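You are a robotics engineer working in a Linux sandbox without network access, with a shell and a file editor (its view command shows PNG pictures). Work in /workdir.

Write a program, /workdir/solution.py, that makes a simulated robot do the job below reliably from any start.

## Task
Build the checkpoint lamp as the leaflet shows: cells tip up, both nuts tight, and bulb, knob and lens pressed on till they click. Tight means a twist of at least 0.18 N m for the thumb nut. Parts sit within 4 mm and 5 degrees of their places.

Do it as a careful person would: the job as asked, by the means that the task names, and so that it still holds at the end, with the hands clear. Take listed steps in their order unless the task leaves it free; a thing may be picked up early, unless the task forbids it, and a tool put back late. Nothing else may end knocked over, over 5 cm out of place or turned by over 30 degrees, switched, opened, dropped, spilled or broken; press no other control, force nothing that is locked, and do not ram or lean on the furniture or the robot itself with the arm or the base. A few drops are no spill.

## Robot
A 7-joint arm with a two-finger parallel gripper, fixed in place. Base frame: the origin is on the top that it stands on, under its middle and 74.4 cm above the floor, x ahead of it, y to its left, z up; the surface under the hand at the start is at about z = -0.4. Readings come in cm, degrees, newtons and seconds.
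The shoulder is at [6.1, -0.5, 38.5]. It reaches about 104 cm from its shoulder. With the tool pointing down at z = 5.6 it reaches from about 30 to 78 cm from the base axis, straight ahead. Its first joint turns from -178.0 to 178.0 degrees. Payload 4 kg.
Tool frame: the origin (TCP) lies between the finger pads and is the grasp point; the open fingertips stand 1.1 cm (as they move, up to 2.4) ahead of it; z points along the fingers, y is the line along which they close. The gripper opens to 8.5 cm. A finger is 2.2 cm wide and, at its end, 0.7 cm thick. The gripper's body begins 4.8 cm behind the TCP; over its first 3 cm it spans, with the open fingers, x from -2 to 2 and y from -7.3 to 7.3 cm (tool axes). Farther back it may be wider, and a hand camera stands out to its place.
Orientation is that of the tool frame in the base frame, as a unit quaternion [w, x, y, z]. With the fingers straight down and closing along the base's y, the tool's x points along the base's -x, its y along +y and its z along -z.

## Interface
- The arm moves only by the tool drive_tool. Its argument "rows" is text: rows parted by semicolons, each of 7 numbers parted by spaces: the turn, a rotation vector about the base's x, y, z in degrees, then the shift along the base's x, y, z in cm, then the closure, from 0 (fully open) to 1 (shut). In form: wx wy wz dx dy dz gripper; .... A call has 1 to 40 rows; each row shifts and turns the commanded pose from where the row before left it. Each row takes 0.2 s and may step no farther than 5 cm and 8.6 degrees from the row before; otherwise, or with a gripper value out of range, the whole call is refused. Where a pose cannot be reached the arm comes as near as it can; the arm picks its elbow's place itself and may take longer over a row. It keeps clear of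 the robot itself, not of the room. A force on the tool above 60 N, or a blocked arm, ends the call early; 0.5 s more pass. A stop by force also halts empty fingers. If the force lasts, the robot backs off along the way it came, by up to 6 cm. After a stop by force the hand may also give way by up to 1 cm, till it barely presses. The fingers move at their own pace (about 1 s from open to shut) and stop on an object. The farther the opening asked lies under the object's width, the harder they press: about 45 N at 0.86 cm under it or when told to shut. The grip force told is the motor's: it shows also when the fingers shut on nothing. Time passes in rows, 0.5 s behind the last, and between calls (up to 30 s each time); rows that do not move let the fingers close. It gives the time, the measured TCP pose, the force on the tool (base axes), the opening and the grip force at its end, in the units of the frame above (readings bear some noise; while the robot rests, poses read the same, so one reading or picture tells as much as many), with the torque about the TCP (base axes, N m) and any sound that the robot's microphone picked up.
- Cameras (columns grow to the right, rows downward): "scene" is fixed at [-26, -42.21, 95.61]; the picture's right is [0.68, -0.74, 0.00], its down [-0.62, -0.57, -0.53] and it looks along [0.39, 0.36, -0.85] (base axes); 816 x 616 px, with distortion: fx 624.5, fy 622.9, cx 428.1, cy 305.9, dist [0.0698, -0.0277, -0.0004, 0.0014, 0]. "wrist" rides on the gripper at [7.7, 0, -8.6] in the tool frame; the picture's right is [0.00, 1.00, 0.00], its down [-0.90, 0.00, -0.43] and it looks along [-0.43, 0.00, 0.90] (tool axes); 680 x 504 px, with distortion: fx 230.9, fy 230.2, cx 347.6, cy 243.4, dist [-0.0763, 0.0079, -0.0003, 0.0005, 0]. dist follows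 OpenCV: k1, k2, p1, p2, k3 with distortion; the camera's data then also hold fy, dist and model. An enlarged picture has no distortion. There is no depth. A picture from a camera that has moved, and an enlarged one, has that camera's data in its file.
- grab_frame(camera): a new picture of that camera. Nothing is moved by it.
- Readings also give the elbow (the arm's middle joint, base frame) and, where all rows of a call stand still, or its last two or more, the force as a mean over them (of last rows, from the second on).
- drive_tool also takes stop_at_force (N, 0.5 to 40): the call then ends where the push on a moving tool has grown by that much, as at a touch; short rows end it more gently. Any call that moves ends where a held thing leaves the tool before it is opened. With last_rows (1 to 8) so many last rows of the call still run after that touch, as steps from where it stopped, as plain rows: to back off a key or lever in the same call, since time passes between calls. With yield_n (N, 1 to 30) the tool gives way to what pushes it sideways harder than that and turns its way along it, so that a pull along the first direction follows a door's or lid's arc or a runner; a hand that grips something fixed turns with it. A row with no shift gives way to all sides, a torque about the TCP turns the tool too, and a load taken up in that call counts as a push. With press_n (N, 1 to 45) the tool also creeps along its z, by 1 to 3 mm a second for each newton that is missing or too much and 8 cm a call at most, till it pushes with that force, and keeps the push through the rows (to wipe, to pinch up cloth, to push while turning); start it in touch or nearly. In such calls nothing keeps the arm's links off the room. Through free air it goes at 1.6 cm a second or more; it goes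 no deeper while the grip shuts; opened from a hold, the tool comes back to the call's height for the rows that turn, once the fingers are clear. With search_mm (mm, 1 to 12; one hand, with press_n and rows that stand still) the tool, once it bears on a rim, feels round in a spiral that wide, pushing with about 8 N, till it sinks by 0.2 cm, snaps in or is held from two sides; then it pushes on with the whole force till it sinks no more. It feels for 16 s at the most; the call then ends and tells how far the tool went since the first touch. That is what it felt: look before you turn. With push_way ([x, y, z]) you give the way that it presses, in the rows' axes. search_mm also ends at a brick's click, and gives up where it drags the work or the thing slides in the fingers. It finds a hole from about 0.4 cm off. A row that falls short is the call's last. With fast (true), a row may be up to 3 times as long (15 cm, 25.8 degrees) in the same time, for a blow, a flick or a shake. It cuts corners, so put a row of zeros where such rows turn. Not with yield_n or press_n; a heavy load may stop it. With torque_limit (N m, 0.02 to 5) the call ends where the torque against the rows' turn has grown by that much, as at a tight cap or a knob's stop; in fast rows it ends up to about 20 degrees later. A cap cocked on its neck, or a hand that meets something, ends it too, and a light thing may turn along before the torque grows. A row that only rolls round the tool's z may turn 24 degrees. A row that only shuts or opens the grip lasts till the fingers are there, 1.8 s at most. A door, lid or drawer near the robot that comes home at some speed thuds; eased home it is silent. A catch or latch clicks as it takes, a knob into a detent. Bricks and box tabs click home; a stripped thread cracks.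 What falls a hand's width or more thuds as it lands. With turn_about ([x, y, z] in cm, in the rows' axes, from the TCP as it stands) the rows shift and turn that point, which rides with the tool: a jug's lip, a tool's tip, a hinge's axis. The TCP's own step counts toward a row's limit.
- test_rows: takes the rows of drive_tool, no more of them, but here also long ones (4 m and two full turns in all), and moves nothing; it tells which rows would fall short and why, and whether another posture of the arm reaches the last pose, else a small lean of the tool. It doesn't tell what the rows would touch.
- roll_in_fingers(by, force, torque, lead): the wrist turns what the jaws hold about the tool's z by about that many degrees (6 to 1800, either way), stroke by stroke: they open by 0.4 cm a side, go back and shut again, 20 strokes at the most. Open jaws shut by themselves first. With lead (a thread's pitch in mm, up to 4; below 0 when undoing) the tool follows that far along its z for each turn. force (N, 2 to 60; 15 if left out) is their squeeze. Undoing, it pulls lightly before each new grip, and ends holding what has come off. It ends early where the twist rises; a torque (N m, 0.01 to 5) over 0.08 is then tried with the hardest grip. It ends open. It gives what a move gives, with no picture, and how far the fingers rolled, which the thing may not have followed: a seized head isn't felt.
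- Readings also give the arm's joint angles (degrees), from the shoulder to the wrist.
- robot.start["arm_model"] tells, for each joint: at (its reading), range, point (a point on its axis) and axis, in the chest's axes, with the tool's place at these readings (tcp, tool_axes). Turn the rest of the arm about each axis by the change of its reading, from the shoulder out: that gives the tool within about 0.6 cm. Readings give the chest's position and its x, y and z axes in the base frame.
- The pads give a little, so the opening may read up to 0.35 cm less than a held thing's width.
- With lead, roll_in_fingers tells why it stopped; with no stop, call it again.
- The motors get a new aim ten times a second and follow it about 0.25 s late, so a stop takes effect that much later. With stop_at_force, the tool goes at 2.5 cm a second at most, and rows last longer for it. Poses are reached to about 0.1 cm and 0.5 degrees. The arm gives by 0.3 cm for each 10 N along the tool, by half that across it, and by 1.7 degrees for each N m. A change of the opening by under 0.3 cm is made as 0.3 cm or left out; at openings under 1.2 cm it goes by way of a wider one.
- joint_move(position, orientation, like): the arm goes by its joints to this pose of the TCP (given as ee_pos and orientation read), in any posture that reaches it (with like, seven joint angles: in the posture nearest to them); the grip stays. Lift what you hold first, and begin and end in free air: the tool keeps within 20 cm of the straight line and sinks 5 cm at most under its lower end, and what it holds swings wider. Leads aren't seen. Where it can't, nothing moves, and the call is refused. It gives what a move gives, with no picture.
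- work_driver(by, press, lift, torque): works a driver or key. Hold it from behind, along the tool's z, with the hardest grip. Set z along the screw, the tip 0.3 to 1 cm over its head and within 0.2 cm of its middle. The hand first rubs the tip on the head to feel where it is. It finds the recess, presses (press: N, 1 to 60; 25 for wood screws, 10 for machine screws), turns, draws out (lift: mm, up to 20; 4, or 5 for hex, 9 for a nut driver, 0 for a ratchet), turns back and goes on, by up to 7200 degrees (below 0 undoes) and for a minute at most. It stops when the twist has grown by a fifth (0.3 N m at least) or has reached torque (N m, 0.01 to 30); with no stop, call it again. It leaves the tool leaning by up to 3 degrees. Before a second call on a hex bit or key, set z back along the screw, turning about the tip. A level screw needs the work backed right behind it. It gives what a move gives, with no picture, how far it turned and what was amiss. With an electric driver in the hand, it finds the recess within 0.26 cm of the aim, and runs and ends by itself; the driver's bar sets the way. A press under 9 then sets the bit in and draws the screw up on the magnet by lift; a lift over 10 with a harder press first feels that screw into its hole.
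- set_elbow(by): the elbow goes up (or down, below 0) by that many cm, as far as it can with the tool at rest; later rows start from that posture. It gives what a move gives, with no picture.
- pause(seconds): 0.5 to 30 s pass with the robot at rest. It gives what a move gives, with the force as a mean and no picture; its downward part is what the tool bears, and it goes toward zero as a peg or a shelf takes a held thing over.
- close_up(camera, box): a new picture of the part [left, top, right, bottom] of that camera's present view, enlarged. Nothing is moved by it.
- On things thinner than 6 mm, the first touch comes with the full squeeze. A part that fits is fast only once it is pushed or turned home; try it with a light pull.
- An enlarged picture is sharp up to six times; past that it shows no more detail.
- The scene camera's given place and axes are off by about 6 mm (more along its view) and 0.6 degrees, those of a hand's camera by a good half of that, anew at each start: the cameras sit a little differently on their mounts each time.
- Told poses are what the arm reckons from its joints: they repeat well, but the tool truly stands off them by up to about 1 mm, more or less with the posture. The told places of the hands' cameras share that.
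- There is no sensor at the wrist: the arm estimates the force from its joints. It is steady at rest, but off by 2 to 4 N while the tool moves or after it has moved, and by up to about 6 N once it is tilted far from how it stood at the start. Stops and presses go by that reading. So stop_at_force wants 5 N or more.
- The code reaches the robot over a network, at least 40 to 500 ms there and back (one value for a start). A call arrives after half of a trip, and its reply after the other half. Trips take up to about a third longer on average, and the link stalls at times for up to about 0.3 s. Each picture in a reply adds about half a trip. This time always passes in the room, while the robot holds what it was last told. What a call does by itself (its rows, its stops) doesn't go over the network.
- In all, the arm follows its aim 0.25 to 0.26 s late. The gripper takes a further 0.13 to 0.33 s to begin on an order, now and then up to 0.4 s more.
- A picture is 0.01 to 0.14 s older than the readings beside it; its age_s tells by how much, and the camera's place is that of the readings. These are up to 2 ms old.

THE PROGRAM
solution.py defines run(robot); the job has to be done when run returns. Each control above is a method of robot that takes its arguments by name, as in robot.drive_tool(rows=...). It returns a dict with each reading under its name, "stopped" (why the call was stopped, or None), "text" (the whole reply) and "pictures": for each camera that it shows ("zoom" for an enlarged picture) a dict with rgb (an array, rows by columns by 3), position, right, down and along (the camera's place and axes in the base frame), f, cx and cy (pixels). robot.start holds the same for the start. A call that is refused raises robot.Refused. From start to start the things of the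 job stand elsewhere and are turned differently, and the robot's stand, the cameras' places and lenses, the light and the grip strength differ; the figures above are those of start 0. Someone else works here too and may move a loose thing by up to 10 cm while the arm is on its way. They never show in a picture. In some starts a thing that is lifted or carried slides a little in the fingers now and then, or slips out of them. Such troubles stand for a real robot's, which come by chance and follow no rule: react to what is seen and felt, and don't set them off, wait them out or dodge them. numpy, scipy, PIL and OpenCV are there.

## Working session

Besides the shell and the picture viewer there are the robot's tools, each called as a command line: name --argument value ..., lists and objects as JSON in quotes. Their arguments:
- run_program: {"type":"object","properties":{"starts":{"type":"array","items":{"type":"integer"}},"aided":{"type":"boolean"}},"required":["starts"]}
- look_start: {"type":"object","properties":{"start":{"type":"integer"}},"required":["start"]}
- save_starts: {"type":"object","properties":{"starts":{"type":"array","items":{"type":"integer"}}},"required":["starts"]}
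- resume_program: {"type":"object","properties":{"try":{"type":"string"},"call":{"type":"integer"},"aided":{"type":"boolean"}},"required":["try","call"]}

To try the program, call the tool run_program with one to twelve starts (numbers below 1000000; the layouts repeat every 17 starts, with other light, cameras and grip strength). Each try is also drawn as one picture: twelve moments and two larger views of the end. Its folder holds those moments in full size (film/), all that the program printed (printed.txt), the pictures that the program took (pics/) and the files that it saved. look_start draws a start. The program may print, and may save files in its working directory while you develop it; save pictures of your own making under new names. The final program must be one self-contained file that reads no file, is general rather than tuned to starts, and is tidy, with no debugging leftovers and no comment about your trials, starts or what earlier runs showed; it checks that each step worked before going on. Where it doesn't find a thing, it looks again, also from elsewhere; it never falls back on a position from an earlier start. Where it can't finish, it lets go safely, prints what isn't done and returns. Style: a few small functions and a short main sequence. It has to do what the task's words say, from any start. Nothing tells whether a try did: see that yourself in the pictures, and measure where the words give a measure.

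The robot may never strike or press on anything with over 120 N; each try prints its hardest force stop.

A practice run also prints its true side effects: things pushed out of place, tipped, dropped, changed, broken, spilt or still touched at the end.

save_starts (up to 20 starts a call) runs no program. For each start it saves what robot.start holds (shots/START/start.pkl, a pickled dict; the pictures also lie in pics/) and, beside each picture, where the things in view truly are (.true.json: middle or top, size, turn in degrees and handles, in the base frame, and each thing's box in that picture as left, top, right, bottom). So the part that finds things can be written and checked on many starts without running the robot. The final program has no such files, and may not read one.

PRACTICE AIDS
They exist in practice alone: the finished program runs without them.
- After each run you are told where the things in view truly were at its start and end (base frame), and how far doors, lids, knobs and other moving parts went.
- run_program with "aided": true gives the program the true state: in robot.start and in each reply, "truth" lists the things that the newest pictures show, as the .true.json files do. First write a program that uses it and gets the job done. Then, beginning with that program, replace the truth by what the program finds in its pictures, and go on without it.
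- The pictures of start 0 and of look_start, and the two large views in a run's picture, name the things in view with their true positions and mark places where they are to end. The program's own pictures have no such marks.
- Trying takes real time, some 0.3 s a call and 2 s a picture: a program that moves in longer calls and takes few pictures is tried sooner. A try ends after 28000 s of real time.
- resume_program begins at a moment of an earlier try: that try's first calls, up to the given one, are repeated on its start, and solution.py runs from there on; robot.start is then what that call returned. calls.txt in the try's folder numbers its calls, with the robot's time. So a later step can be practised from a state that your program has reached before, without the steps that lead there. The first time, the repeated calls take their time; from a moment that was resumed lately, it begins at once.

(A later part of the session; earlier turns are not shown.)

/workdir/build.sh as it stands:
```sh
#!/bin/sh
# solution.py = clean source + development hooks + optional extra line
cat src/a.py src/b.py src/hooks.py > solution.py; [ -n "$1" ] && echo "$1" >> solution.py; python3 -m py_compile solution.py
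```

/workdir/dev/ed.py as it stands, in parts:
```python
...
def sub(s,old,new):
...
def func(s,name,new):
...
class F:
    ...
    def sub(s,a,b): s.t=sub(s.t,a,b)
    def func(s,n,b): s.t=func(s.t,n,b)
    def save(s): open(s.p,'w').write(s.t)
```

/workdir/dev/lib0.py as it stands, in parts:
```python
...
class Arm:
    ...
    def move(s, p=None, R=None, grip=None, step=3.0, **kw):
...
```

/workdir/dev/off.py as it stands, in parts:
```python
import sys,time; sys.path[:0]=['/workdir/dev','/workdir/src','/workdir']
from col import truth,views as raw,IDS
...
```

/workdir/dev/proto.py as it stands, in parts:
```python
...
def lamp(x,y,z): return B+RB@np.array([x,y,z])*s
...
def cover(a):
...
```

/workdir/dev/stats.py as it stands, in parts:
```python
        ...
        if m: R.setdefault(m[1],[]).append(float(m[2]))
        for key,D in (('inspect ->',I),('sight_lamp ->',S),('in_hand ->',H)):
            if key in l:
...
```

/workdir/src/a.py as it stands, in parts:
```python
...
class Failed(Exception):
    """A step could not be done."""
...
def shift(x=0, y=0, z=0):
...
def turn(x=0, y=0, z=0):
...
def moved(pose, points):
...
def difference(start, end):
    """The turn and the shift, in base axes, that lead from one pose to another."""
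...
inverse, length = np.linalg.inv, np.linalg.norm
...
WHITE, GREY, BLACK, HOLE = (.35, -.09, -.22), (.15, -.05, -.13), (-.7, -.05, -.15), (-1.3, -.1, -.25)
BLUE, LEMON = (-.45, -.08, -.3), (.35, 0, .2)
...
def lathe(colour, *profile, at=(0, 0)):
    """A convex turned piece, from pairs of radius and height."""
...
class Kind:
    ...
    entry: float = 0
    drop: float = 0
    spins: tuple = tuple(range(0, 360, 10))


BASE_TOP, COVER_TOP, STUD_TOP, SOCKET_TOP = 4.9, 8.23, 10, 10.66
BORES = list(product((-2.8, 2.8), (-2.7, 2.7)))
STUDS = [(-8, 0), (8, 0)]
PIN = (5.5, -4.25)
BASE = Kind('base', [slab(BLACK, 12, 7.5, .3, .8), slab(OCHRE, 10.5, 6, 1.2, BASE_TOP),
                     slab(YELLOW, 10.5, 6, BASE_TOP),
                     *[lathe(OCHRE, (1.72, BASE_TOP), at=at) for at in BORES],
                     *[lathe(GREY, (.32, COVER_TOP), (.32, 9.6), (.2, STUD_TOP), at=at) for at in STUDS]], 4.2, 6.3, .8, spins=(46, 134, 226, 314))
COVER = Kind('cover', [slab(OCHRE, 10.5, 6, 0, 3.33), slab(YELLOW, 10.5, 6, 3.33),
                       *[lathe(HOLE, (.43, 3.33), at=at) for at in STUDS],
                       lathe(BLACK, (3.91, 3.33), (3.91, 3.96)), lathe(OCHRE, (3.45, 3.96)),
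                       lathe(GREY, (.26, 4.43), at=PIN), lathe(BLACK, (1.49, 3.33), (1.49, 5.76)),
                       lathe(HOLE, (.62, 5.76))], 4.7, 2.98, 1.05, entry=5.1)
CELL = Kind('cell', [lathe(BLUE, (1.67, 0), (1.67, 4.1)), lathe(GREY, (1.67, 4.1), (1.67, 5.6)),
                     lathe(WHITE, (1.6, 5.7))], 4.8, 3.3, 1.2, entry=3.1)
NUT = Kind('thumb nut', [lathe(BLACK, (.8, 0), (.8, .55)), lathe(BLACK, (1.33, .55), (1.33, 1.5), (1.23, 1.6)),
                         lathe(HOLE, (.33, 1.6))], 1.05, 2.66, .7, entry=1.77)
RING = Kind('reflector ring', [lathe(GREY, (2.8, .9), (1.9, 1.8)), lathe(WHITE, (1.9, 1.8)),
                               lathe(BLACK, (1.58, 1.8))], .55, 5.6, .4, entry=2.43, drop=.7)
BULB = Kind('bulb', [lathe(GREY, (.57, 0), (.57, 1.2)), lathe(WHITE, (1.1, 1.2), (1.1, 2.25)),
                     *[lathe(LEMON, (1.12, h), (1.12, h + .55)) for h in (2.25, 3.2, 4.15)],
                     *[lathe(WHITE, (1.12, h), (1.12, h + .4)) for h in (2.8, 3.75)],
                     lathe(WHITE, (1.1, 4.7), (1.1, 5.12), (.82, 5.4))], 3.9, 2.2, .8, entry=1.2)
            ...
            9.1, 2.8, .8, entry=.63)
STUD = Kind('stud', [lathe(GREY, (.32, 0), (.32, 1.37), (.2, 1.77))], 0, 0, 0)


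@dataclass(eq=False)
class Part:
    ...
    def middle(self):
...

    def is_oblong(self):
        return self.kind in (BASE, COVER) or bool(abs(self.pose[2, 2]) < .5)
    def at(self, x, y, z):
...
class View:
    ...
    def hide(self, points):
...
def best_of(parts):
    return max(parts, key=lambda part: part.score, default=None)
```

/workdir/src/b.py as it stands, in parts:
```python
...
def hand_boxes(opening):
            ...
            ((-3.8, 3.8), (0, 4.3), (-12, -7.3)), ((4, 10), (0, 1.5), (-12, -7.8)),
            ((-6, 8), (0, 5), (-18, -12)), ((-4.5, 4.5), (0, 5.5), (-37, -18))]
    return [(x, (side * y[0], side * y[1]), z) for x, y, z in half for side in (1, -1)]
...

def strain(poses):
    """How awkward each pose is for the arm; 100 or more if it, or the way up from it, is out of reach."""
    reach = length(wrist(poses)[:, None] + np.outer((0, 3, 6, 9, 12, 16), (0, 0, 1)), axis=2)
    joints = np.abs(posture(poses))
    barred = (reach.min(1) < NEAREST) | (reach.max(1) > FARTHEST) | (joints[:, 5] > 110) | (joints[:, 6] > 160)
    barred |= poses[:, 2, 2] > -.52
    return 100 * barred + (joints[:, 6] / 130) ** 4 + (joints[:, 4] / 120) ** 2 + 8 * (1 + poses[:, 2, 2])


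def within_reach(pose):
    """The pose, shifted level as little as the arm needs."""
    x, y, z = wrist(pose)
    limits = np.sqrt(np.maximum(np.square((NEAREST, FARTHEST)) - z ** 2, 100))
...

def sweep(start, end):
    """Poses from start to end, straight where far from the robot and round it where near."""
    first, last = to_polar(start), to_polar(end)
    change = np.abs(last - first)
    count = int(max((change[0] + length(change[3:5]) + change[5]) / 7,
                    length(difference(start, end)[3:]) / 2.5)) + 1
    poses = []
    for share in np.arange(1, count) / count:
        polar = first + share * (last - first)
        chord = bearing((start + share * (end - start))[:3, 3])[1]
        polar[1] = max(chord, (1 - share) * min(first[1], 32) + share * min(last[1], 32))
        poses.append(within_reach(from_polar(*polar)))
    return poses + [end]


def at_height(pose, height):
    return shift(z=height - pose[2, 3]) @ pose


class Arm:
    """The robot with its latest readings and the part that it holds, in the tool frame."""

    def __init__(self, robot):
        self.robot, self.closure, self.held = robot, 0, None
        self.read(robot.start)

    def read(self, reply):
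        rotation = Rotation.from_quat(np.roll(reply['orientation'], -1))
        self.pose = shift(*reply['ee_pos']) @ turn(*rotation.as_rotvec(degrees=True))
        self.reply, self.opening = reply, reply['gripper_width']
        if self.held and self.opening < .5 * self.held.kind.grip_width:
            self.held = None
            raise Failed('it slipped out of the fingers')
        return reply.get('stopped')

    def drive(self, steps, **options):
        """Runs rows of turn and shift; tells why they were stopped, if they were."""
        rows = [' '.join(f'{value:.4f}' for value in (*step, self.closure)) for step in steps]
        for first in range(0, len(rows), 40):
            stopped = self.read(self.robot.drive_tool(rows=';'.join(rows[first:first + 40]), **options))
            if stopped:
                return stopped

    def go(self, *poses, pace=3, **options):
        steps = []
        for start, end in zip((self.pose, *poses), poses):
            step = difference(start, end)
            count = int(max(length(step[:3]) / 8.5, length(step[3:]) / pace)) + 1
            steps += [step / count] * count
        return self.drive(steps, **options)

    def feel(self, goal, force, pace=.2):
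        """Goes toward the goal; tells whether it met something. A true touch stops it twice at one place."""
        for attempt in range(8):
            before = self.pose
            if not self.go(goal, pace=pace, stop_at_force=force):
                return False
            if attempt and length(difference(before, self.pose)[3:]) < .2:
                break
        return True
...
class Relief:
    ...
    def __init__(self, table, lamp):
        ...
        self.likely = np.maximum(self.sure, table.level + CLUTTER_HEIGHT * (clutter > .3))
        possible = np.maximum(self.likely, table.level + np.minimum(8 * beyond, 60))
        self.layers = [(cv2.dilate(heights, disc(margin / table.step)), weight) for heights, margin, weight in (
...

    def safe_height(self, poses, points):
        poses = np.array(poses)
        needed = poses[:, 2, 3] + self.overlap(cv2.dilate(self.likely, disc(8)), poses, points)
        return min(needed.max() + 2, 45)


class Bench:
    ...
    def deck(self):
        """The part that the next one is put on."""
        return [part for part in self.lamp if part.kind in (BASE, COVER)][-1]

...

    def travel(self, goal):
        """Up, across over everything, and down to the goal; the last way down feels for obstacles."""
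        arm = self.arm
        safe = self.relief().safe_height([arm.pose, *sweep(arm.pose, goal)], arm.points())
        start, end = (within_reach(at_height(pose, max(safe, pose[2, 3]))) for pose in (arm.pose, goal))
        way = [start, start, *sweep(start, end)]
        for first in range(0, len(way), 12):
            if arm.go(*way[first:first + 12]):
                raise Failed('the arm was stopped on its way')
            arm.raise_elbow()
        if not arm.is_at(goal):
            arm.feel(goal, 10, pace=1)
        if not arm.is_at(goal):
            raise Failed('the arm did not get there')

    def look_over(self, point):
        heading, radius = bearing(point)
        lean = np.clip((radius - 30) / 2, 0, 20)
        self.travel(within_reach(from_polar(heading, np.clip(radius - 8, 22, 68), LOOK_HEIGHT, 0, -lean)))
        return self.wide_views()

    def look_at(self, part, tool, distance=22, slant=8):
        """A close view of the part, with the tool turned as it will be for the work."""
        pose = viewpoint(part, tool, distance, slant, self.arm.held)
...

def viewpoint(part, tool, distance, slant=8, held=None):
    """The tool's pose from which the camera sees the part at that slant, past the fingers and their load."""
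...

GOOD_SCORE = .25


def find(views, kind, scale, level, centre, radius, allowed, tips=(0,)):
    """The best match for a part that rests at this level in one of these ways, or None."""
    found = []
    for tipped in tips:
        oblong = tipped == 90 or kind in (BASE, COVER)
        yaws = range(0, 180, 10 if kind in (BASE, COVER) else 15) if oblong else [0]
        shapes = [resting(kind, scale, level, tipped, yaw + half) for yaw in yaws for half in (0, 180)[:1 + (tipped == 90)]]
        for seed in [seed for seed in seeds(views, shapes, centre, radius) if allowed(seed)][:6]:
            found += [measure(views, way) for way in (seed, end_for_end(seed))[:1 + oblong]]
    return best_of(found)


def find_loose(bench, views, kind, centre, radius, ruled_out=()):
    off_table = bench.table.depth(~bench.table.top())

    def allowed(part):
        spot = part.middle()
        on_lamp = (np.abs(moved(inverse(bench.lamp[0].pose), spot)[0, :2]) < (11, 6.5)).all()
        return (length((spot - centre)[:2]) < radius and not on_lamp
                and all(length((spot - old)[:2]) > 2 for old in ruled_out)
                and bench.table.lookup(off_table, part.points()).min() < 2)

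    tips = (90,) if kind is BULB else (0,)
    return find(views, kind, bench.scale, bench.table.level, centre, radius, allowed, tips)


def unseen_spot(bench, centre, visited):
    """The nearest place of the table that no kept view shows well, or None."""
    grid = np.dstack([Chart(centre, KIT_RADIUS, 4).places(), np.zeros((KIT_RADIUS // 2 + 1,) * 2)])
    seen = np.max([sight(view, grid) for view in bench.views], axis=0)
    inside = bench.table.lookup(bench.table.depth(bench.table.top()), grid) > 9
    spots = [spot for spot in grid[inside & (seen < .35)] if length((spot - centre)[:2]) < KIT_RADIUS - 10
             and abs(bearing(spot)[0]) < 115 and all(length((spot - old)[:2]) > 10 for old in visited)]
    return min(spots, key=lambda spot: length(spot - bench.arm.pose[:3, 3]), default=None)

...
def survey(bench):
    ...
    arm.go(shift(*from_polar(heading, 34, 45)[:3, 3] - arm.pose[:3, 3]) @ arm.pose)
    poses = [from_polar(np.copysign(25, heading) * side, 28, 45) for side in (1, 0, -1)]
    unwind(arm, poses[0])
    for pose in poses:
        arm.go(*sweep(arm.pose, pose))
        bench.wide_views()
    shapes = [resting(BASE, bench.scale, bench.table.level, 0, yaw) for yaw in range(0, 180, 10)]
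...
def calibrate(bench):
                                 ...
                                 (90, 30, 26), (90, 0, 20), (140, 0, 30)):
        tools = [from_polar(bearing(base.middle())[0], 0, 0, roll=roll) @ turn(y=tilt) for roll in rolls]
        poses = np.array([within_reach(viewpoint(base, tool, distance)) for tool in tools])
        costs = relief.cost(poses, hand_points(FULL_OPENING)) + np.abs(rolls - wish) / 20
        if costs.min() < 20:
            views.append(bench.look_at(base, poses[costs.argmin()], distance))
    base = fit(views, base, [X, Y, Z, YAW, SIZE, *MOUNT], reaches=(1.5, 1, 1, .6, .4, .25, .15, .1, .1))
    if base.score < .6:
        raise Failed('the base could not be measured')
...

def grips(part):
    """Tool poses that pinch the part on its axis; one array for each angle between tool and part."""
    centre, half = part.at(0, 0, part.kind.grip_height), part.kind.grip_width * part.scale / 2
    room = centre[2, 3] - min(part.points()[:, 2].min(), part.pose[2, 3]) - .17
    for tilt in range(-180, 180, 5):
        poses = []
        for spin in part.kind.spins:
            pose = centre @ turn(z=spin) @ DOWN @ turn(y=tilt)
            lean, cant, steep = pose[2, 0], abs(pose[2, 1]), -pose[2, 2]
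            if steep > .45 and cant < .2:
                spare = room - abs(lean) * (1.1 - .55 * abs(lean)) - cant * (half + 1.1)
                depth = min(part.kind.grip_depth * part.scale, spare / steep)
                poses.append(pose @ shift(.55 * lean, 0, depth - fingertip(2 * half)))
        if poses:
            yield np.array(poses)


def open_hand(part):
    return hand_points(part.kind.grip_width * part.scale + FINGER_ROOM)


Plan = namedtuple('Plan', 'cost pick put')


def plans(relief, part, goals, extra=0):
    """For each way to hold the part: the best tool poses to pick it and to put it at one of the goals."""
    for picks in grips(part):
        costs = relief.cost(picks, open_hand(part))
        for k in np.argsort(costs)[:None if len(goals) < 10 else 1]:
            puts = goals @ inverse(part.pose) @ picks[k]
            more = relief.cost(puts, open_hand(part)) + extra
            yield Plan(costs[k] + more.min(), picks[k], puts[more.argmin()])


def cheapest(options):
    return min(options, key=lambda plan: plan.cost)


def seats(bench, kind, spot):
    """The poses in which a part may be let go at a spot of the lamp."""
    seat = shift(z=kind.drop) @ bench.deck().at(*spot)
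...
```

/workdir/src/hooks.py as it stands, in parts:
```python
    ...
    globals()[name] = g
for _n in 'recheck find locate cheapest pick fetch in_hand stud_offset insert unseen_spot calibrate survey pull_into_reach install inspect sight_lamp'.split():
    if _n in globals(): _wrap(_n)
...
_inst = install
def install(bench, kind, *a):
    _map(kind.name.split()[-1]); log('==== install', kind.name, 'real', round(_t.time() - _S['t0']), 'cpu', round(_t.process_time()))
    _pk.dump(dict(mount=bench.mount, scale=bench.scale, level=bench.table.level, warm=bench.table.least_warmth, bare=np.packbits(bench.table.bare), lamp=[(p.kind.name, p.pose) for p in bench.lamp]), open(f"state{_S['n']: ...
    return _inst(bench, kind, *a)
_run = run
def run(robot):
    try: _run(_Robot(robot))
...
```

```bash
cd /workdir
cat > /tmp/e.py <<'E'
import sys; sys.path.insert(0,'/workdir/dev')
from ed import *
a=F('a'); b=F('b')
a.sub("*[lathe(LEMON, (1.12, h), (1.12, h + .55))","*[lathe(LEMON, (1.11, h), (1.11, h + .55))")
a.sub("*[lathe(WHITE, (1.12, h), (1.12, h + .4))","*[lathe(WHITE, (1.11, h), (1.11, h + .4))")
a.sub("for at in STUDS]], 4.2, 6.3, .8, spins","for at in STUDS]],\n            4.2, 5.15, .8, spins")
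a.sub("1.77))], 0, 0, 0)\n","1.77))], 0, 0, 0)\nSLABS = (BASE, COVER)\n")
a.func('is_oblong','''
    def tipped(self):
        """0 for a part that stands, 90 for one on its side and 180 for one on its head."""
        return 90 * round(1 - self.pose[2, 2])

    def is_oblong(self):
        return self.kind in SLABS or self.tipped() == 90
''')
b.sub("((-6, 8), (0, 5), (-18, -12)), ((-4.5, 4.5), (0, 5.5), (-37, -18))]","((-6, 8), (0, 5), (-18, -12)), ((-6, 6), (0, 6), (-38, -22))]")
b.func('strain','''
def strain(poses):
    """How awkward each pose is for the arm; 100 or more if it, or the way up from it, is out of reach."""
    lean = 1 + poses[:, 2, 2]
    barred = lean > .65
    for height in (16, 12, 9, 6, 3, 0):
        raised = shift(z=height) @ poses
        reach, (twist, flex, roll) = length(wrist(raised), axis=1), posture(raised).T[4:]
        barred |= (reach < NEAREST) | (reach > FARTHEST) | (abs(flex) > 110)
        barred |= np.maximum(abs(roll), abs(roll + twist)) > 155
    return 100 * barred + (roll / 130) ** 4 + (twist / 120) ** 2 + 8 * lean + (lean / .45) ** 4
''')
b.func('sweep','''
def sweep(start, end):
    """Poses from start to end, straight where far from the robot and round it where near."""
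    first, last = to_polar(start), to_polar(end)
    change = np.abs(last - first)
    count = int(max((change[0] + length(change[3:5]) + change[5]) / 7,
                    length(difference(start, end)[3:]) / 2.5)) + 1
    poses = []
    for share in np.arange(1, count) / count:
        polar = first + share * (last - first)
        chord = bearing((start + share * (end - start))[:3, 3])[1]
        polar[1] = max(chord, (1 - share) * min(first[1], 32) + share * min(last[1], 32))
        poses.append(within_reach(from_polar(*polar)))
    return poses + [end]


def upright(pose):
    """The pose without its lean, but for a lean that adds to the reach."""
    heading, radius, height, _, lean, roll = to_polar(pose)
    return within_reach(from_polar(heading, radius, height, 0, np.clip(lean, -20, 0), roll))


def route(start, end):
    """Three stretches of poses: the hand comes upright, crosses over, and leans as it is to end."""
    if len(sweep(start, end)) < 6:
        return [], [], sweep(start, end)
    return sweep(start, upright(start)), sweep(upright(start), upright(end)), sweep(upright(end), end)
''')
b.func('Arm','''
class Arm:
    """The robot with its latest readings and the part that it holds, in the tool frame."""

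    def __init__(self, robot):
        self.robot, self.closure, self.clicked = robot, 0, False
        self.held, self.picked_at, self.dropped = None, None, set()
        self.read(robot.start)

    def read(self, reply):
        rotation = Rotation.from_quat(np.roll(reply['orientation'], -1))
        self.pose = shift(*reply['ee_pos']) @ turn(*rotation.as_rotvec(degrees=True))
        self.joints, self.opening = reply['joint angles'], reply['gripper_width']

    def call(self, control, **arguments):
        """Works one of the robot's controls; tells why it was stopped, if it was."""
        try:
            reply = getattr(self.robot, control)(**arguments)
        except self.robot.Refused as refusal:
            raise Failed(f'the robot refused a move ({refusal})') from refusal
        self.read(reply)
        sounds, stopped = reply['text'].partition('heard:')[2].partition('\\n')[0], reply['stopped'] or ''
        self.clicked |= 'snap' in sounds or 'click' in sounds
        if self.held and (self.opening < .5 * self.held.kind.grip_width or 'left the tool' in stopped):
            self.dropped.add(self.held.kind)
            self.held = None
            raise Failed('it slipped out of the fingers')
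        return stopped

    def drive(self, steps, **options):
        rows = [' '.join(f'{value:.4f}' for value in (*step, self.closure)) for step in steps]
        return any(self.call('drive_tool', rows=';'.join(rows[first:first + 40]), **options)
                   for first in range(0, len(rows), 40))

    def steps(self, poses, pace):
        steps = []
        for start, end in zip((self.pose, *poses), poses):
            step = difference(start, end)
            count = int(max(length(step[:3]) / 8.5, length(step[3:]) / pace)) + 1
            steps += [step / count] * count
        return steps

    def go(self, *poses, pace=3):
        if not all(map(self.is_at, poses)) and self.drive(self.steps(poses, pace)):
            raise Failed('the arm was stopped on its way')

    def swing(self, pose):
        """Goes to a pose by the joints, so that the elbow stays over the arm."""
        orientation = np.roll(Rotation.from_matrix(pose[:3, :3]).as_quat(), 1)
        if self.call('joint_move', position=pose[:3, 3].tolist(), orientation=orientation.tolist(),
                     like=posture(pose[None])[0].tolist()):
            raise Failed('the arm was stopped on its way')

    def feel(self, goal, force=6, pace=.2):
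        """Goes toward the goal; tells whether it met something. A true touch stops it twice at one place."""
        for attempt in range(8):
            before = self.pose
            if not self.drive(self.steps([goal], pace), stop_at_force=force):
                return False
            if attempt and length(difference(before, self.pose)[3:]) < .2:
                break
        return True

    def is_at(self, goal):
        miss = difference(self.pose, goal)
        return length(miss[:3]) < 2 and length(miss[3:]) < .5

    def height_over(self, goal):
        return self.pose[2, 3] - goal[2, 3]

    def raise_elbow(self):
        if abs(self.joints[2]) > 30:
            self.call('set_elbow', by=30)

    def open_to(self, opening):
        self.closure = np.clip(1 - opening / FULL_OPENING, 0, 1)
        self.drive(np.zeros((1, 6)))

    def let_go(self):
        self.held = None
        self.open_to(self.opening + FINGER_ROOM)

    def press(self, force, **options):
        self.drive(np.zeros((10, 6)), press_n=force, push_way=[0, 0, -1], **options)

    def load(self):
        return replace(self.held, pose=self.pose @ self.held.pose)

    def points(self):
        return np.vstack([hand_points(self.opening)] + ([self.held.points()] if self.held else []))
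''')
b.sub("np.minimum(8 * beyond, 60)","np.minimum(20 * beyond, 60)")
b.func('safe_height','''
    def safe_height(self, poses, points):
        """The tool's height at which these points pass over all that can be passed over."""
        poses, heights = np.array(poses), cv2.dilate(self.likely * (self.likely < 50), disc(8))
        return min((poses[:, 2, 3] + self.overlap(heights, poses, points)).max() + 2.5, 40)
''')
b.sub("if part.kind in (BASE, COVER)][-1]","if part.kind in SLABS][-1]")
b.func('forget','''
    def forget(self, points):
        """Blanks what the kept views show round these points, because it has changed."""
        for view in self.views:
            view.hide(points)
''')
b.func('travel','''
    def travel(self, goal):
        """Up, across over everything, and down to the goal; the last way down feels for obstacles."""
        arm = self.arm
        safe = self.relief().safe_height(sum(route(arm.pose, goal), [arm.pose]), arm.points())
        start, end = (within_reach(at_height(pose, max(safe, pose[2, 3]))) for pose in (arm.pose, goal))
        departure, crossing, arrival = route(start, end)
        arm.go(start, start, *departure)
        arm.raise_elbow()
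        for pose in crossing[::-9][::-1]:
            arm.swing(pose)
        arm.go(*arrival)
        if not arm.is_at(goal):
            arm.feel(goal, 10, pace=1)
        if not arm.is_at(goal):
            raise Failed('the arm did not get there')
''')
b.func('look_over','''
    def look_over(self, point):
        heading, radius = bearing(point)
        lean = np.clip((radius - 30) / 2, 0, 20)
        radius = np.clip(radius - 8, 29 if heading > 70 else 22, 68)
        self.travel(within_reach(from_polar(min(heading, 100), radius, LOOK_HEIGHT, 0, -lean)))
        return self.wide_views()
''')
b.func('look_at','''
    def look_at(self, part, tool, distance=22, slant=20):
        """A close view of the part, with the hand turned like the given tool pose."""
        pose = viewpoint(part, tool, distance, slant, self.arm.held)
        lowest = self.relief().safe_height([pose], self.arm.points())
        self.travel(within_reach(at_height(pose, max(pose[2, 3], lowest))))
        return self.close_view(part)
''')
b.sub("def viewpoint(part, tool, distance, slant=8, held=None):","def viewpoint(part, tool, distance, slant, held=None):")
b.sub("viewpoint(base, tool, distance))","viewpoint(base, tool, distance, 8))")
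b.sub("poses[costs.argmin()], distance))","poses[costs.argmin()], distance, 8))")
b.sub("if base.score < .6:","if base.score < .5:")
b.sub("GOOD_SCORE = .25","GOOD_SCORE, FAIR_SCORE = .34, .17")
b.func('find','''
def find(views, kind, scale, level, centre, radius, allowed, tips=(0,)):
    """The best match for a part that rests at this level in one of these ways, or None."""
    found = []
    for tipped in tips:
        yaws = range(0, 360, 15) if tipped == 90 else range(0, 180, 10) if kind in SLABS else [0]
        shapes = [resting(kind, scale, level, tipped, yaw) for yaw in yaws]
        near = [seed for seed in seeds(views, shapes, centre, radius) if length((seed.middle() - centre)[:2]) < radius]
        for seed in list(filter(allowed, near))[:6]:
            found += [measure(views, way) for way in (seed, end_for_end(seed))[:1 + seed.is_oblong()]]
    return best_of(found)
''')
a.sub("return max(parts, key=lambda part: part.score, default=None)","return max(filter(None, parts), key=lambda part: part.score, default=None)")
b.func('find_loose','''
def find_loose(bench, views, kind, centre, radius, ruled_out=()):
    """The best match on the table; a part that has fallen may also lie any way up, or on the lamp."""
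    table, deck = bench.table, bench.deck()
    off_table = table.depth(~table.top())
    taken = [*ruled_out, *(part.middle() for part in bench.lamp[bench.lamp.index(deck):] if part.kind is not BASE)]

    def is_new(part):
        return all(length((part.middle() - spot)[:2]) > 2 for spot in taken)

    def is_over_lamp(part):
        return (np.abs(moved(inverse(deck.pose), part.middle())[0, :2]) < (10.5, 6)).all()

    def is_on_table(part):
        return is_new(part) and not is_over_lamp(part) and table.lookup(off_table, part.points()).min() < 2

    if kind not in bench.arm.dropped or kind is COVER:
        return find(views, kind, bench.scale, table.level, centre, radius, is_on_table, [90 * (kind is BULB)])
    levels = [(table.level, is_on_table),
              (deck.at(0, 0, deck.kind.top)[2, 3], lambda part: is_new(part) and is_over_lamp(part))]
    return best_of(find(views, kind, bench.scale, level, centre, radius, allowed, (0, 90, 180)) for level, allowed in levels)
''')
a.sub("    drop: float = 0\n","    drop: float = 0\n    top: float = 0\n")
a.sub("5.15, .8, spins","5.15, .8, top=BASE_TOP, spins")
a.sub("1.05, entry=5.1)","1.05, entry=5.1, top=3.33)")
b.func('locate','''
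def confirm(bench, guess):
    """The part at a guessed place as new views from two sides show it, or None."""
    spot, inward = guess.middle(), bench.lamp[0].middle() - guess.middle()
    views = bench.look_over(spot + 15 * inward / length(inward[:2])) + bench.look_over(spot)
    part = find_loose(bench, views, guess.kind, spot, 4)
    if part and part.score > FAIR_SCORE and part.kind in bench.arm.dropped:
        part = find_loose(bench, [bench.look_at(part, above(part), 18), *views], guess.kind, spot, 4)
    return part if part and part.score > GOOD_SCORE else None


def locate(bench, kind):
    """Goes to the likeliest places for a loose part, then to places not seen yet."""
    centre, ruled_out, visited = bench.lamp[0].middle(), [], []
    for _ in range(20):
        guess = find_loose(bench, bench.views, kind, centre, KIT_RADIUS, ruled_out)
        if guess and guess.score > FAIR_SCORE:
            if part := confirm(bench, guess):
                return part
            ruled_out.append(guess.middle())
        elif (spot := unseen_spot(bench, centre, visited)) is not None:
            visited.append(spot)
            bench.look_over(spot)
        else:
            break
    bench.views = bench.views[-2:]
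    bench.arm.dropped.add(kind)
    raise Failed('it is nowhere to be seen')
''')
b.sub('''def viewpoint(''','''def above(part, roll=0):
    return from_polar(*bearing(part.middle()), LOOK_HEIGHT, roll=roll)


def viewpoint(''')
b.sub("[from_polar(bearing(base.middle())[0], 0, 0, roll=roll) @ turn(y=tilt)","[above(base, roll) @ turn(y=tilt)")
b.sub('''    poses = [from_polar(np.copysign(25, heading) * side, 28, 45) for side in (1, 0, -1)]
    unwind(arm, poses[0])
    for pose in poses:
        arm.go(*sweep(arm.pose, pose))
''','''    for side in (1, 0, -1):
        arm.swing(from_polar(np.copysign(25, heading) * side, 28, 45))
''')
b.func('unwind','')
b.func('sight_lamp','''
def sight_lamp(bench, roll=0):
    """Measures where the lamp stands now; looks for it from above if it has been moved."""
    for _ in range(3):
        deck = bench.deck()
        others = [part for part in bench.lamp if part is not deck]
        found = fit([bench.look_at(deck, above(deck, roll), 26, 8)], deck, [X, Y, YAW], others)
        settled = found.score > .5
        if not settled:
            views = bench.look_over(deck.middle())
            found = find(views, deck.kind, bench.scale, deck.pose[2, 3], deck.middle(), 15, None)
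            if not found or found.score < FAIR_SCORE:
                continue
            found = found if found.pose[:3, 0] @ deck.pose[:3, 0] > 0 else end_for_end(found)
        bench.lamp = [replace(part, pose=found.pose @ inverse(deck.pose) @ part.pose) for part in bench.lamp]
        if settled:
            return
    raise Failed('the lamp could not be measured')
''')
i=b.t.index('def grips(part):')
b.t=b.t[:i]+'''def grips(part):
    """Tool poses that pinch the part on its axis; one array for each angle between tool and part."""
    centre, half = part.at(0, 0, part.kind.grip_height), part.kind.grip_width * part.scale / 2
    room = centre[2, 3] - min(part.points()[:, 2].min(), part.pose[2, 3]) - .17
    for tilt in range(-180, 180, 5):
        poses = []
        for spin in part.kind.spins:
            pose = centre @ turn(z=spin) @ DOWN @ turn(y=tilt)
            lean, cant, steep = pose[2, 0], abs(pose[2, 1]), -pose[2, 2]
            if steep > .35 and cant < .1:
                across = lean * (.55 if room > .8 else 1)
                spare = room - abs(lean) * (1.1 - abs(across))
                depth = min(part.kind.grip_depth * part.scale, spare / steep)
                poses.append(pose @ shift(across, 0, depth - fingertip(2 * half)))
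        if poses:
            yield np.array(poses)


def open_hand(part):
    return hand_points(part.kind.grip_width * part.scale + FINGER_ROOM)


Plan = namedtuple('Plan', 'cost pick put')


def plans(relief, part, goals, extra=0):
    """For each way to hold the part: the best tool poses to pick it and to put it at one of the goals."""
    is_round = part.kind not in SLABS
    for picks in grips(part):
        costs = relief.cost(picks, open_hand(part))
        for k in np.argsort(costs)[:1 if is_round else None]:
            hold = inverse(part.pose) @ picks[k]
            puts = goals @ turn(z=-is_round * np.degrees(np.arctan2(hold[0, 1], -hold[1, 1]))) @ hold
            more = relief.cost(puts, open_hand(part)) + extra
            yield Plan(costs[k] + more.min(), picks[k], puts[more.argmin()])


def cheapest(options):
    return min(options, key=lambda plan: plan.cost, default=Plan(np.inf, None, None))


def seats(bench, kind, spot):
    """The poses in which a part may be let go at a spot of the lamp."""
    seat = shift(z=kind.drop) @ bench.deck().at(*spot)
    if kind is COVER:
        ways = [seat, seat @ turn(z=180)]
        return np.array([min(ways, key=lambda way: bearing((way @ shift(y=PIN[1]))[:3, 3])[1])])
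    return np.array([seat @ turn(z=spin) for spin in kind.spins])


def detour(bench, relief, part):
    """A plan that sets the part down in the open, so that it can be gripped better.

    A part on its head is let go tipped past its side; the bulb cannot stand and stays on its side.
    """
    table = bench.table
    spots = np.array([from_polar(*polar, 0)[:3, 3] for polar in product(range(-100, 91, 5), range(32, 60, 3))])
    room = table.lookup(table.depth(relief.likely < table.level + .5), spots)
    spots = spots[np.argsort(length(spots - part.middle(), axis=1) / 15 - np.minimum(room, 9))[:4]]
    tipped = 90 if part.kind is BULB else 70 if part.tipped() == 180 else 0
    rests = [resting(part.kind, part.scale, table.level, tipped, yaw).pose @ turn(z=spin)
             for yaw in range(0, 360, 15) for spin in (0, 180)[:1 + (tipped > 0)]]
    goals = np.array([shift(*spot) @ rest for spot in spots for rest in rests])
    regrip = shift(z=part.kind.grip_height) @ turn(z=180) @ DOWN @ turn(y=-45) @ shift(z=-2)
    return cheapest(plans(relief, part, goals, relief.cost(goals @ regrip, open_hand(part)) if tipped == 90 else 0))


def descend(arm, goal, heights):
    """Goes down over the goal by stages, aiming anew at each; tells whether it met something."""
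    return any(arm.feel(shift(z=height) @ goal) for height in heights)


def pick(bench, part, tool):
    """Measures the part once more from just over it, grips it and checks the grip."""
    arm, width = bench.arm, part.kind.grip_width * part.scale
    top = part.points()[:, 2].max() - moved(tool, open_hand(part))[:, 2].min()
    arm.open_to(width + FINGER_ROOM)
    bench.travel(shift(z=top + 1.2) @ tool)
    view = bench.close_view(part)
    found = measure([view], part)
    if found.score < FAIR_SCORE or length(found.middle() - part.middle()) > .7:
        raise Failed('it is no longer where it was seen')
    if part.tipped() == 90:
        found = fit([view, *bench.views[-2:]], part, [X, Y, Z, YAW])
    tool = found.pose @ inverse(part.pose) @ tool
    descend(arm, tool, (top + .3, .3, 0))
    if arm.height_over(tool) > .35:
        raise Failed('the fingers met something beside it')
    arm.open_to(0)
    if abs(arm.opening - width) > .35:
        raise Failed('the fingers did not close on it')
    own = inverse(arm.pose) @ found.pose
    sideways = (own @ shift(z=part.kind.grip_height * part.scale))[1, 3]
    arm.held, arm.picked_at = replace(found, pose=shift(y=-sideways) @ own), arm.pose
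    bench.forget(found.points())


def set_down(bench, tool):
    bench.travel(shift(z=1.5) @ tool)
    bench.arm.feel(shift(z=-.15) @ tool)
    bench.arm.let_go()


def look_again(bench):
    """Looks anew at the place where the hand has been."""
    place = at_height(bench.arm.pose, 0)
    bench.forget(moved(place, lathe(None, (13, 0), (13, 6)).points))
    bench.look_over(place[:3, 3])


def fetch(bench, kind, spot):
    """Takes a part so that it can be put on its spot; tells the tool's pose there."""
    for _ in range(4):
        part = locate(bench, kind)
        bench.table.bare |= bench.table.hidden(bench.views[-1], [part])
        relief = bench.relief()
        options = plans(relief, part, seats(bench, kind, spot))
        plan = cheapest(option for option in options if kind is not NUT or option.put[2, 2] < -.999)
        roundabout = detour(bench, relief, part)
        if plan.cost < roundabout.cost + 8:
            pick(bench, part, plan.pick)
            return plan.put
        pick(bench, part, roundabout.pick)
        set_down(bench, roundabout.put)
        look_again(bench)
    raise Failed('it could not be gripped as needed')


def cover_in_hand(bench):
    """The held cover as the camera sees it; it can turn round its socket between the fingers."""
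    arm = bench.arm
    seen = fit([bench.close_view(arm.load(), 1)], arm.load(), [X, Y, Z, YAW], reaches=(1, .5, .3, .2, .1))
    if seen.score < .4:
        raise Failed('it has slid in the fingers')
    return replace(arm.held, pose=arm.held.pose @ turn(z=difference(arm.load().pose, seen.pose)[2]))


def stud_offset(bench, spot, tool):
    """How far the stud stands off the middle of its hole in the cover."""
    stud = Part(STUD, bench.deck().at(*spot), bench.scale)
    found = fit([bench.look_at(stud, tool, 18)], stud, [X, Y], reaches=(.25, .15, .1, .05))
    return (found.pose - stud.pose)[:3, 3]


def aim(bench, spot, tool):
    """The tool's pose, turned much like the given one, that puts the held part on its spot."""
    arm, kind = bench.arm, bench.arm.held.kind
    if kind is COVER:
        bench.travel(shift(z=kind.entry + 3) @ tool)
        arm.held = cover_in_hand(bench)
    else:
        sight_lamp(bench, to_polar(tool)[5])
    goals = seats(bench, kind, spot) @ inverse(arm.held.pose)
    if kind is NUT:
        goals = shift(*stud_offset(bench, spot, tool)) @ goals
    return min(goals, key=lambda goal: length(difference(goal, tool)[:3]))


def insert(bench, goal):
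    """Lowers the held part till it bears, and feels round for its seat if it bears too early."""
    arm, kind = bench.arm, bench.arm.held.kind
    entry = kind.entry * bench.scale - kind.drop
    bench.travel(shift(z=entry + 2) @ goal)
    arm.clicked = False
    touched = descend(arm, goal, (entry + 1.2, entry + .7, entry + .3, 0 if kind.drop else -.8))
    if not touched and not kind.drop:
        raise Failed('it met no seat')
    if arm.height_over(goal) > min(.75 * entry, 1.3):
        arm.press(10, search_mm=4)
    if arm.height_over(goal) > np.clip(.75 * entry, .6, 1.3):
        raise Failed('it does not go in')


def leave(arm, goal):
    arm.let_go()


def click_home(arm, goal):
    for force in (20, 32, 45, 45):
        if not arm.clicked:
            arm.press(force)
    if not arm.clicked:
        raise Failed('it does not click')
    arm.let_go()


def screw_tight(arm, goal):
    width, arm.held = arm.opening, None
    for _ in range(8):
        stopped = arm.call('roll_in_fingers', by=1800, force=15, torque=.3, lead=2.5)
        arm.open_to(width + FINGER_ROOM)
        if 'torque asked' in stopped:
            return
        arm.feel(at_height(arm.pose, goal[2, 3] + .3))
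    raise Failed('it does not come tight')


def inspect(bench, kind, spot):
    """Looks whether a part sits on its spot, from other sides too if need be, and takes it into the lamp."""
    bench.lamp.append(Part(kind, shift(z=-kind.drop) @ seats(bench, kind, spot)[0], bench.scale))
    try:
        sight_lamp(bench)
    finally:
        part = bench.lamp.pop()
    for roll in (0, 80, -80):
        found = measure([bench.look_at(part, above(part, roll), 26)], part, bench.lamp)
        if found.score > FAIR_SCORE and length(found.middle() - part.middle()) < .35:
            return bench.lamp.append(part)
    raise Failed('it does not sit on its place')


def install(bench, kind, spot, fasten):
    tool = fetch(bench, kind, spot)
    goal = aim(bench, spot, tool)
    insert(bench, goal)
    fasten(bench.arm, goal)
    inspect(bench, kind, spot)


def better_place(bench):
    """A pose near the base's own in which the hand can stand upright over both studs; None if it can already."""
    base = bench.lamp[0]
    studs = np.array([(*stud, 0) for stud in STUDS]) * base.scale
    moves = np.array([move for move in product(np.arange(-4, 4.1, .5), np.arange(-4, 4.1, .5), range(-20, 21, 4))
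                      if length(move[:2]) < 3.6])
    goals = np.array([shift(x, y) @ base.pose @ turn(z=yaw) for x, y, yaw in moves])
    lack = np.maximum(NEAREST + 1.4 - length((moved(goals, studs) - SHOULDER)[..., :2], axis=2).min(1), 0)
    if lack[length(moves, axis=1).argmin()] < .9:
        return None
    rim = corners([np.linspace(-12.7, 12.7, 26), np.linspace(-8.2, 8.2, 17), [.5]]) * base.scale
    crowding = (bench.table.lookup(Relief(bench.table, []).sure, moved(goals, rim)) > bench.table.level + .5).sum(1)
    return goals[np.argmin(20 * lack + crowding + length(moves / (1, 1, 6), axis=1))]


def slide_base(bench, goal):
    """Slides the base over the table with two fingers that stand loosely in its bores."""
    arm, base = bench.arm, bench.lamp[0]
    plan = cheapest(plan for plan in plans(Relief(bench.table, []), base, goal[None]) if plan.pick[2, 2] < -.9)
    arm.open_to(BASE.grip_width * base.scale + 1.8)
    bench.travel(shift(z=3) @ plan.pick)
    if fit([bench.close_view(base)], base, [X, Y]).score < .4 or descend(arm, plan.pick, (2, 0)):
        raise Failed('it is no longer where it was seen')
    arm.open_to(BASE.grip_width * base.scale + .35)
    arm.feel(plan.put, 30)
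    arm.open_to(BASE.grip_width * base.scale + 1.8)
    bench.lamp = [replace(base, pose=goal)]
    sight_lamp(bench)


def prepare(bench):
    survey(bench)
    calibrate(bench)
    if (goal := better_place(bench)) is not None:
        slide_base(bench, goal)


def recover(bench):
    """Puts back what the hand holds, and rises to look at what has happened."""
    if bench.arm.held:
        set_down(bench, bench.arm.picked_at)
    else:
        bench.arm.let_go()
    look_again(bench)


def persist(bench, name, step, *arguments):
    """Tries a step till it works; tells whether it did."""
    for attempt in range(8):
        try:
            if attempt:
                recover(bench)
            step(bench, *arguments)
            return True
        except Failed as failure:
            print(f'{name}: {failure}')
    return False


def withdraw(bench):
    if bench.arm.held:
        set_down(bench, bench.arm.picked_at)
    bench.travel(from_polar(0, 30, 40))


STEPS = [('base', prepare),
         *[('cell', install, CELL, (*bore, 1.8), leave) for bore in BORES],
         ('cover', install, COVER, (0, 0, BASE.top), leave),
         *[('thumb nut', install, NUT, (*stud, COVER.top), screw_tight) for stud in STUDS],
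         ('reflector ring', install, RING, (0, 0, COVER.top), leave),
         ('bulb', install, BULB, (0, 0, 4.56), click_home),
         ('knob', install, KNOB, (*PIN, COVER.top), click_home),
         ('lens', install, LENS, (0, 0, COVER.top), click_home)]


def run(robot):
    bench, steps = Bench(robot), list(STEPS)
    while steps and persist(bench, *steps[0]):
        steps.pop(0)
    persist(bench, 'hand', withdraw)
    print('Not done: ' + ', '.join(step[0] for step in steps) if steps else 'The lamp is built.')
'''
a.save(); b.save()
h=F('hooks')
h.sub("'recheck find locate cheapest pick fetch in_hand stud_offset insert unseen_spot calibrate survey pull_into_reach install inspect sight_lamp'","'find_loose locate cheapest pick cover_in_hand stud_offset aim insert unseen_spot calibrate better_place slide_base inspect sight_lamp recover'")
h.sub("def install(bench, kind, *a):\n","def install(bench, kind, *a):\n    _S['kind'] = kind\n")
h.sub("_run = run\n","STEPS = [(s[0], install if s[1] is _inst else s[1], *s[2:]) for s in STEPS]\n_print = print\ndef print(*a, **k):\n    if 'file' not in k: log('PRINT', *a); a = (_S['n'], *a)\n    _print(*a, **k)\n_run = run\n")
h.sub("_print = print\n","import builtins as _b; _print = _b.print\n")
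h.save()
E
python3 /tmp/e.py && ./build.sh
```

```text
(no output)
```

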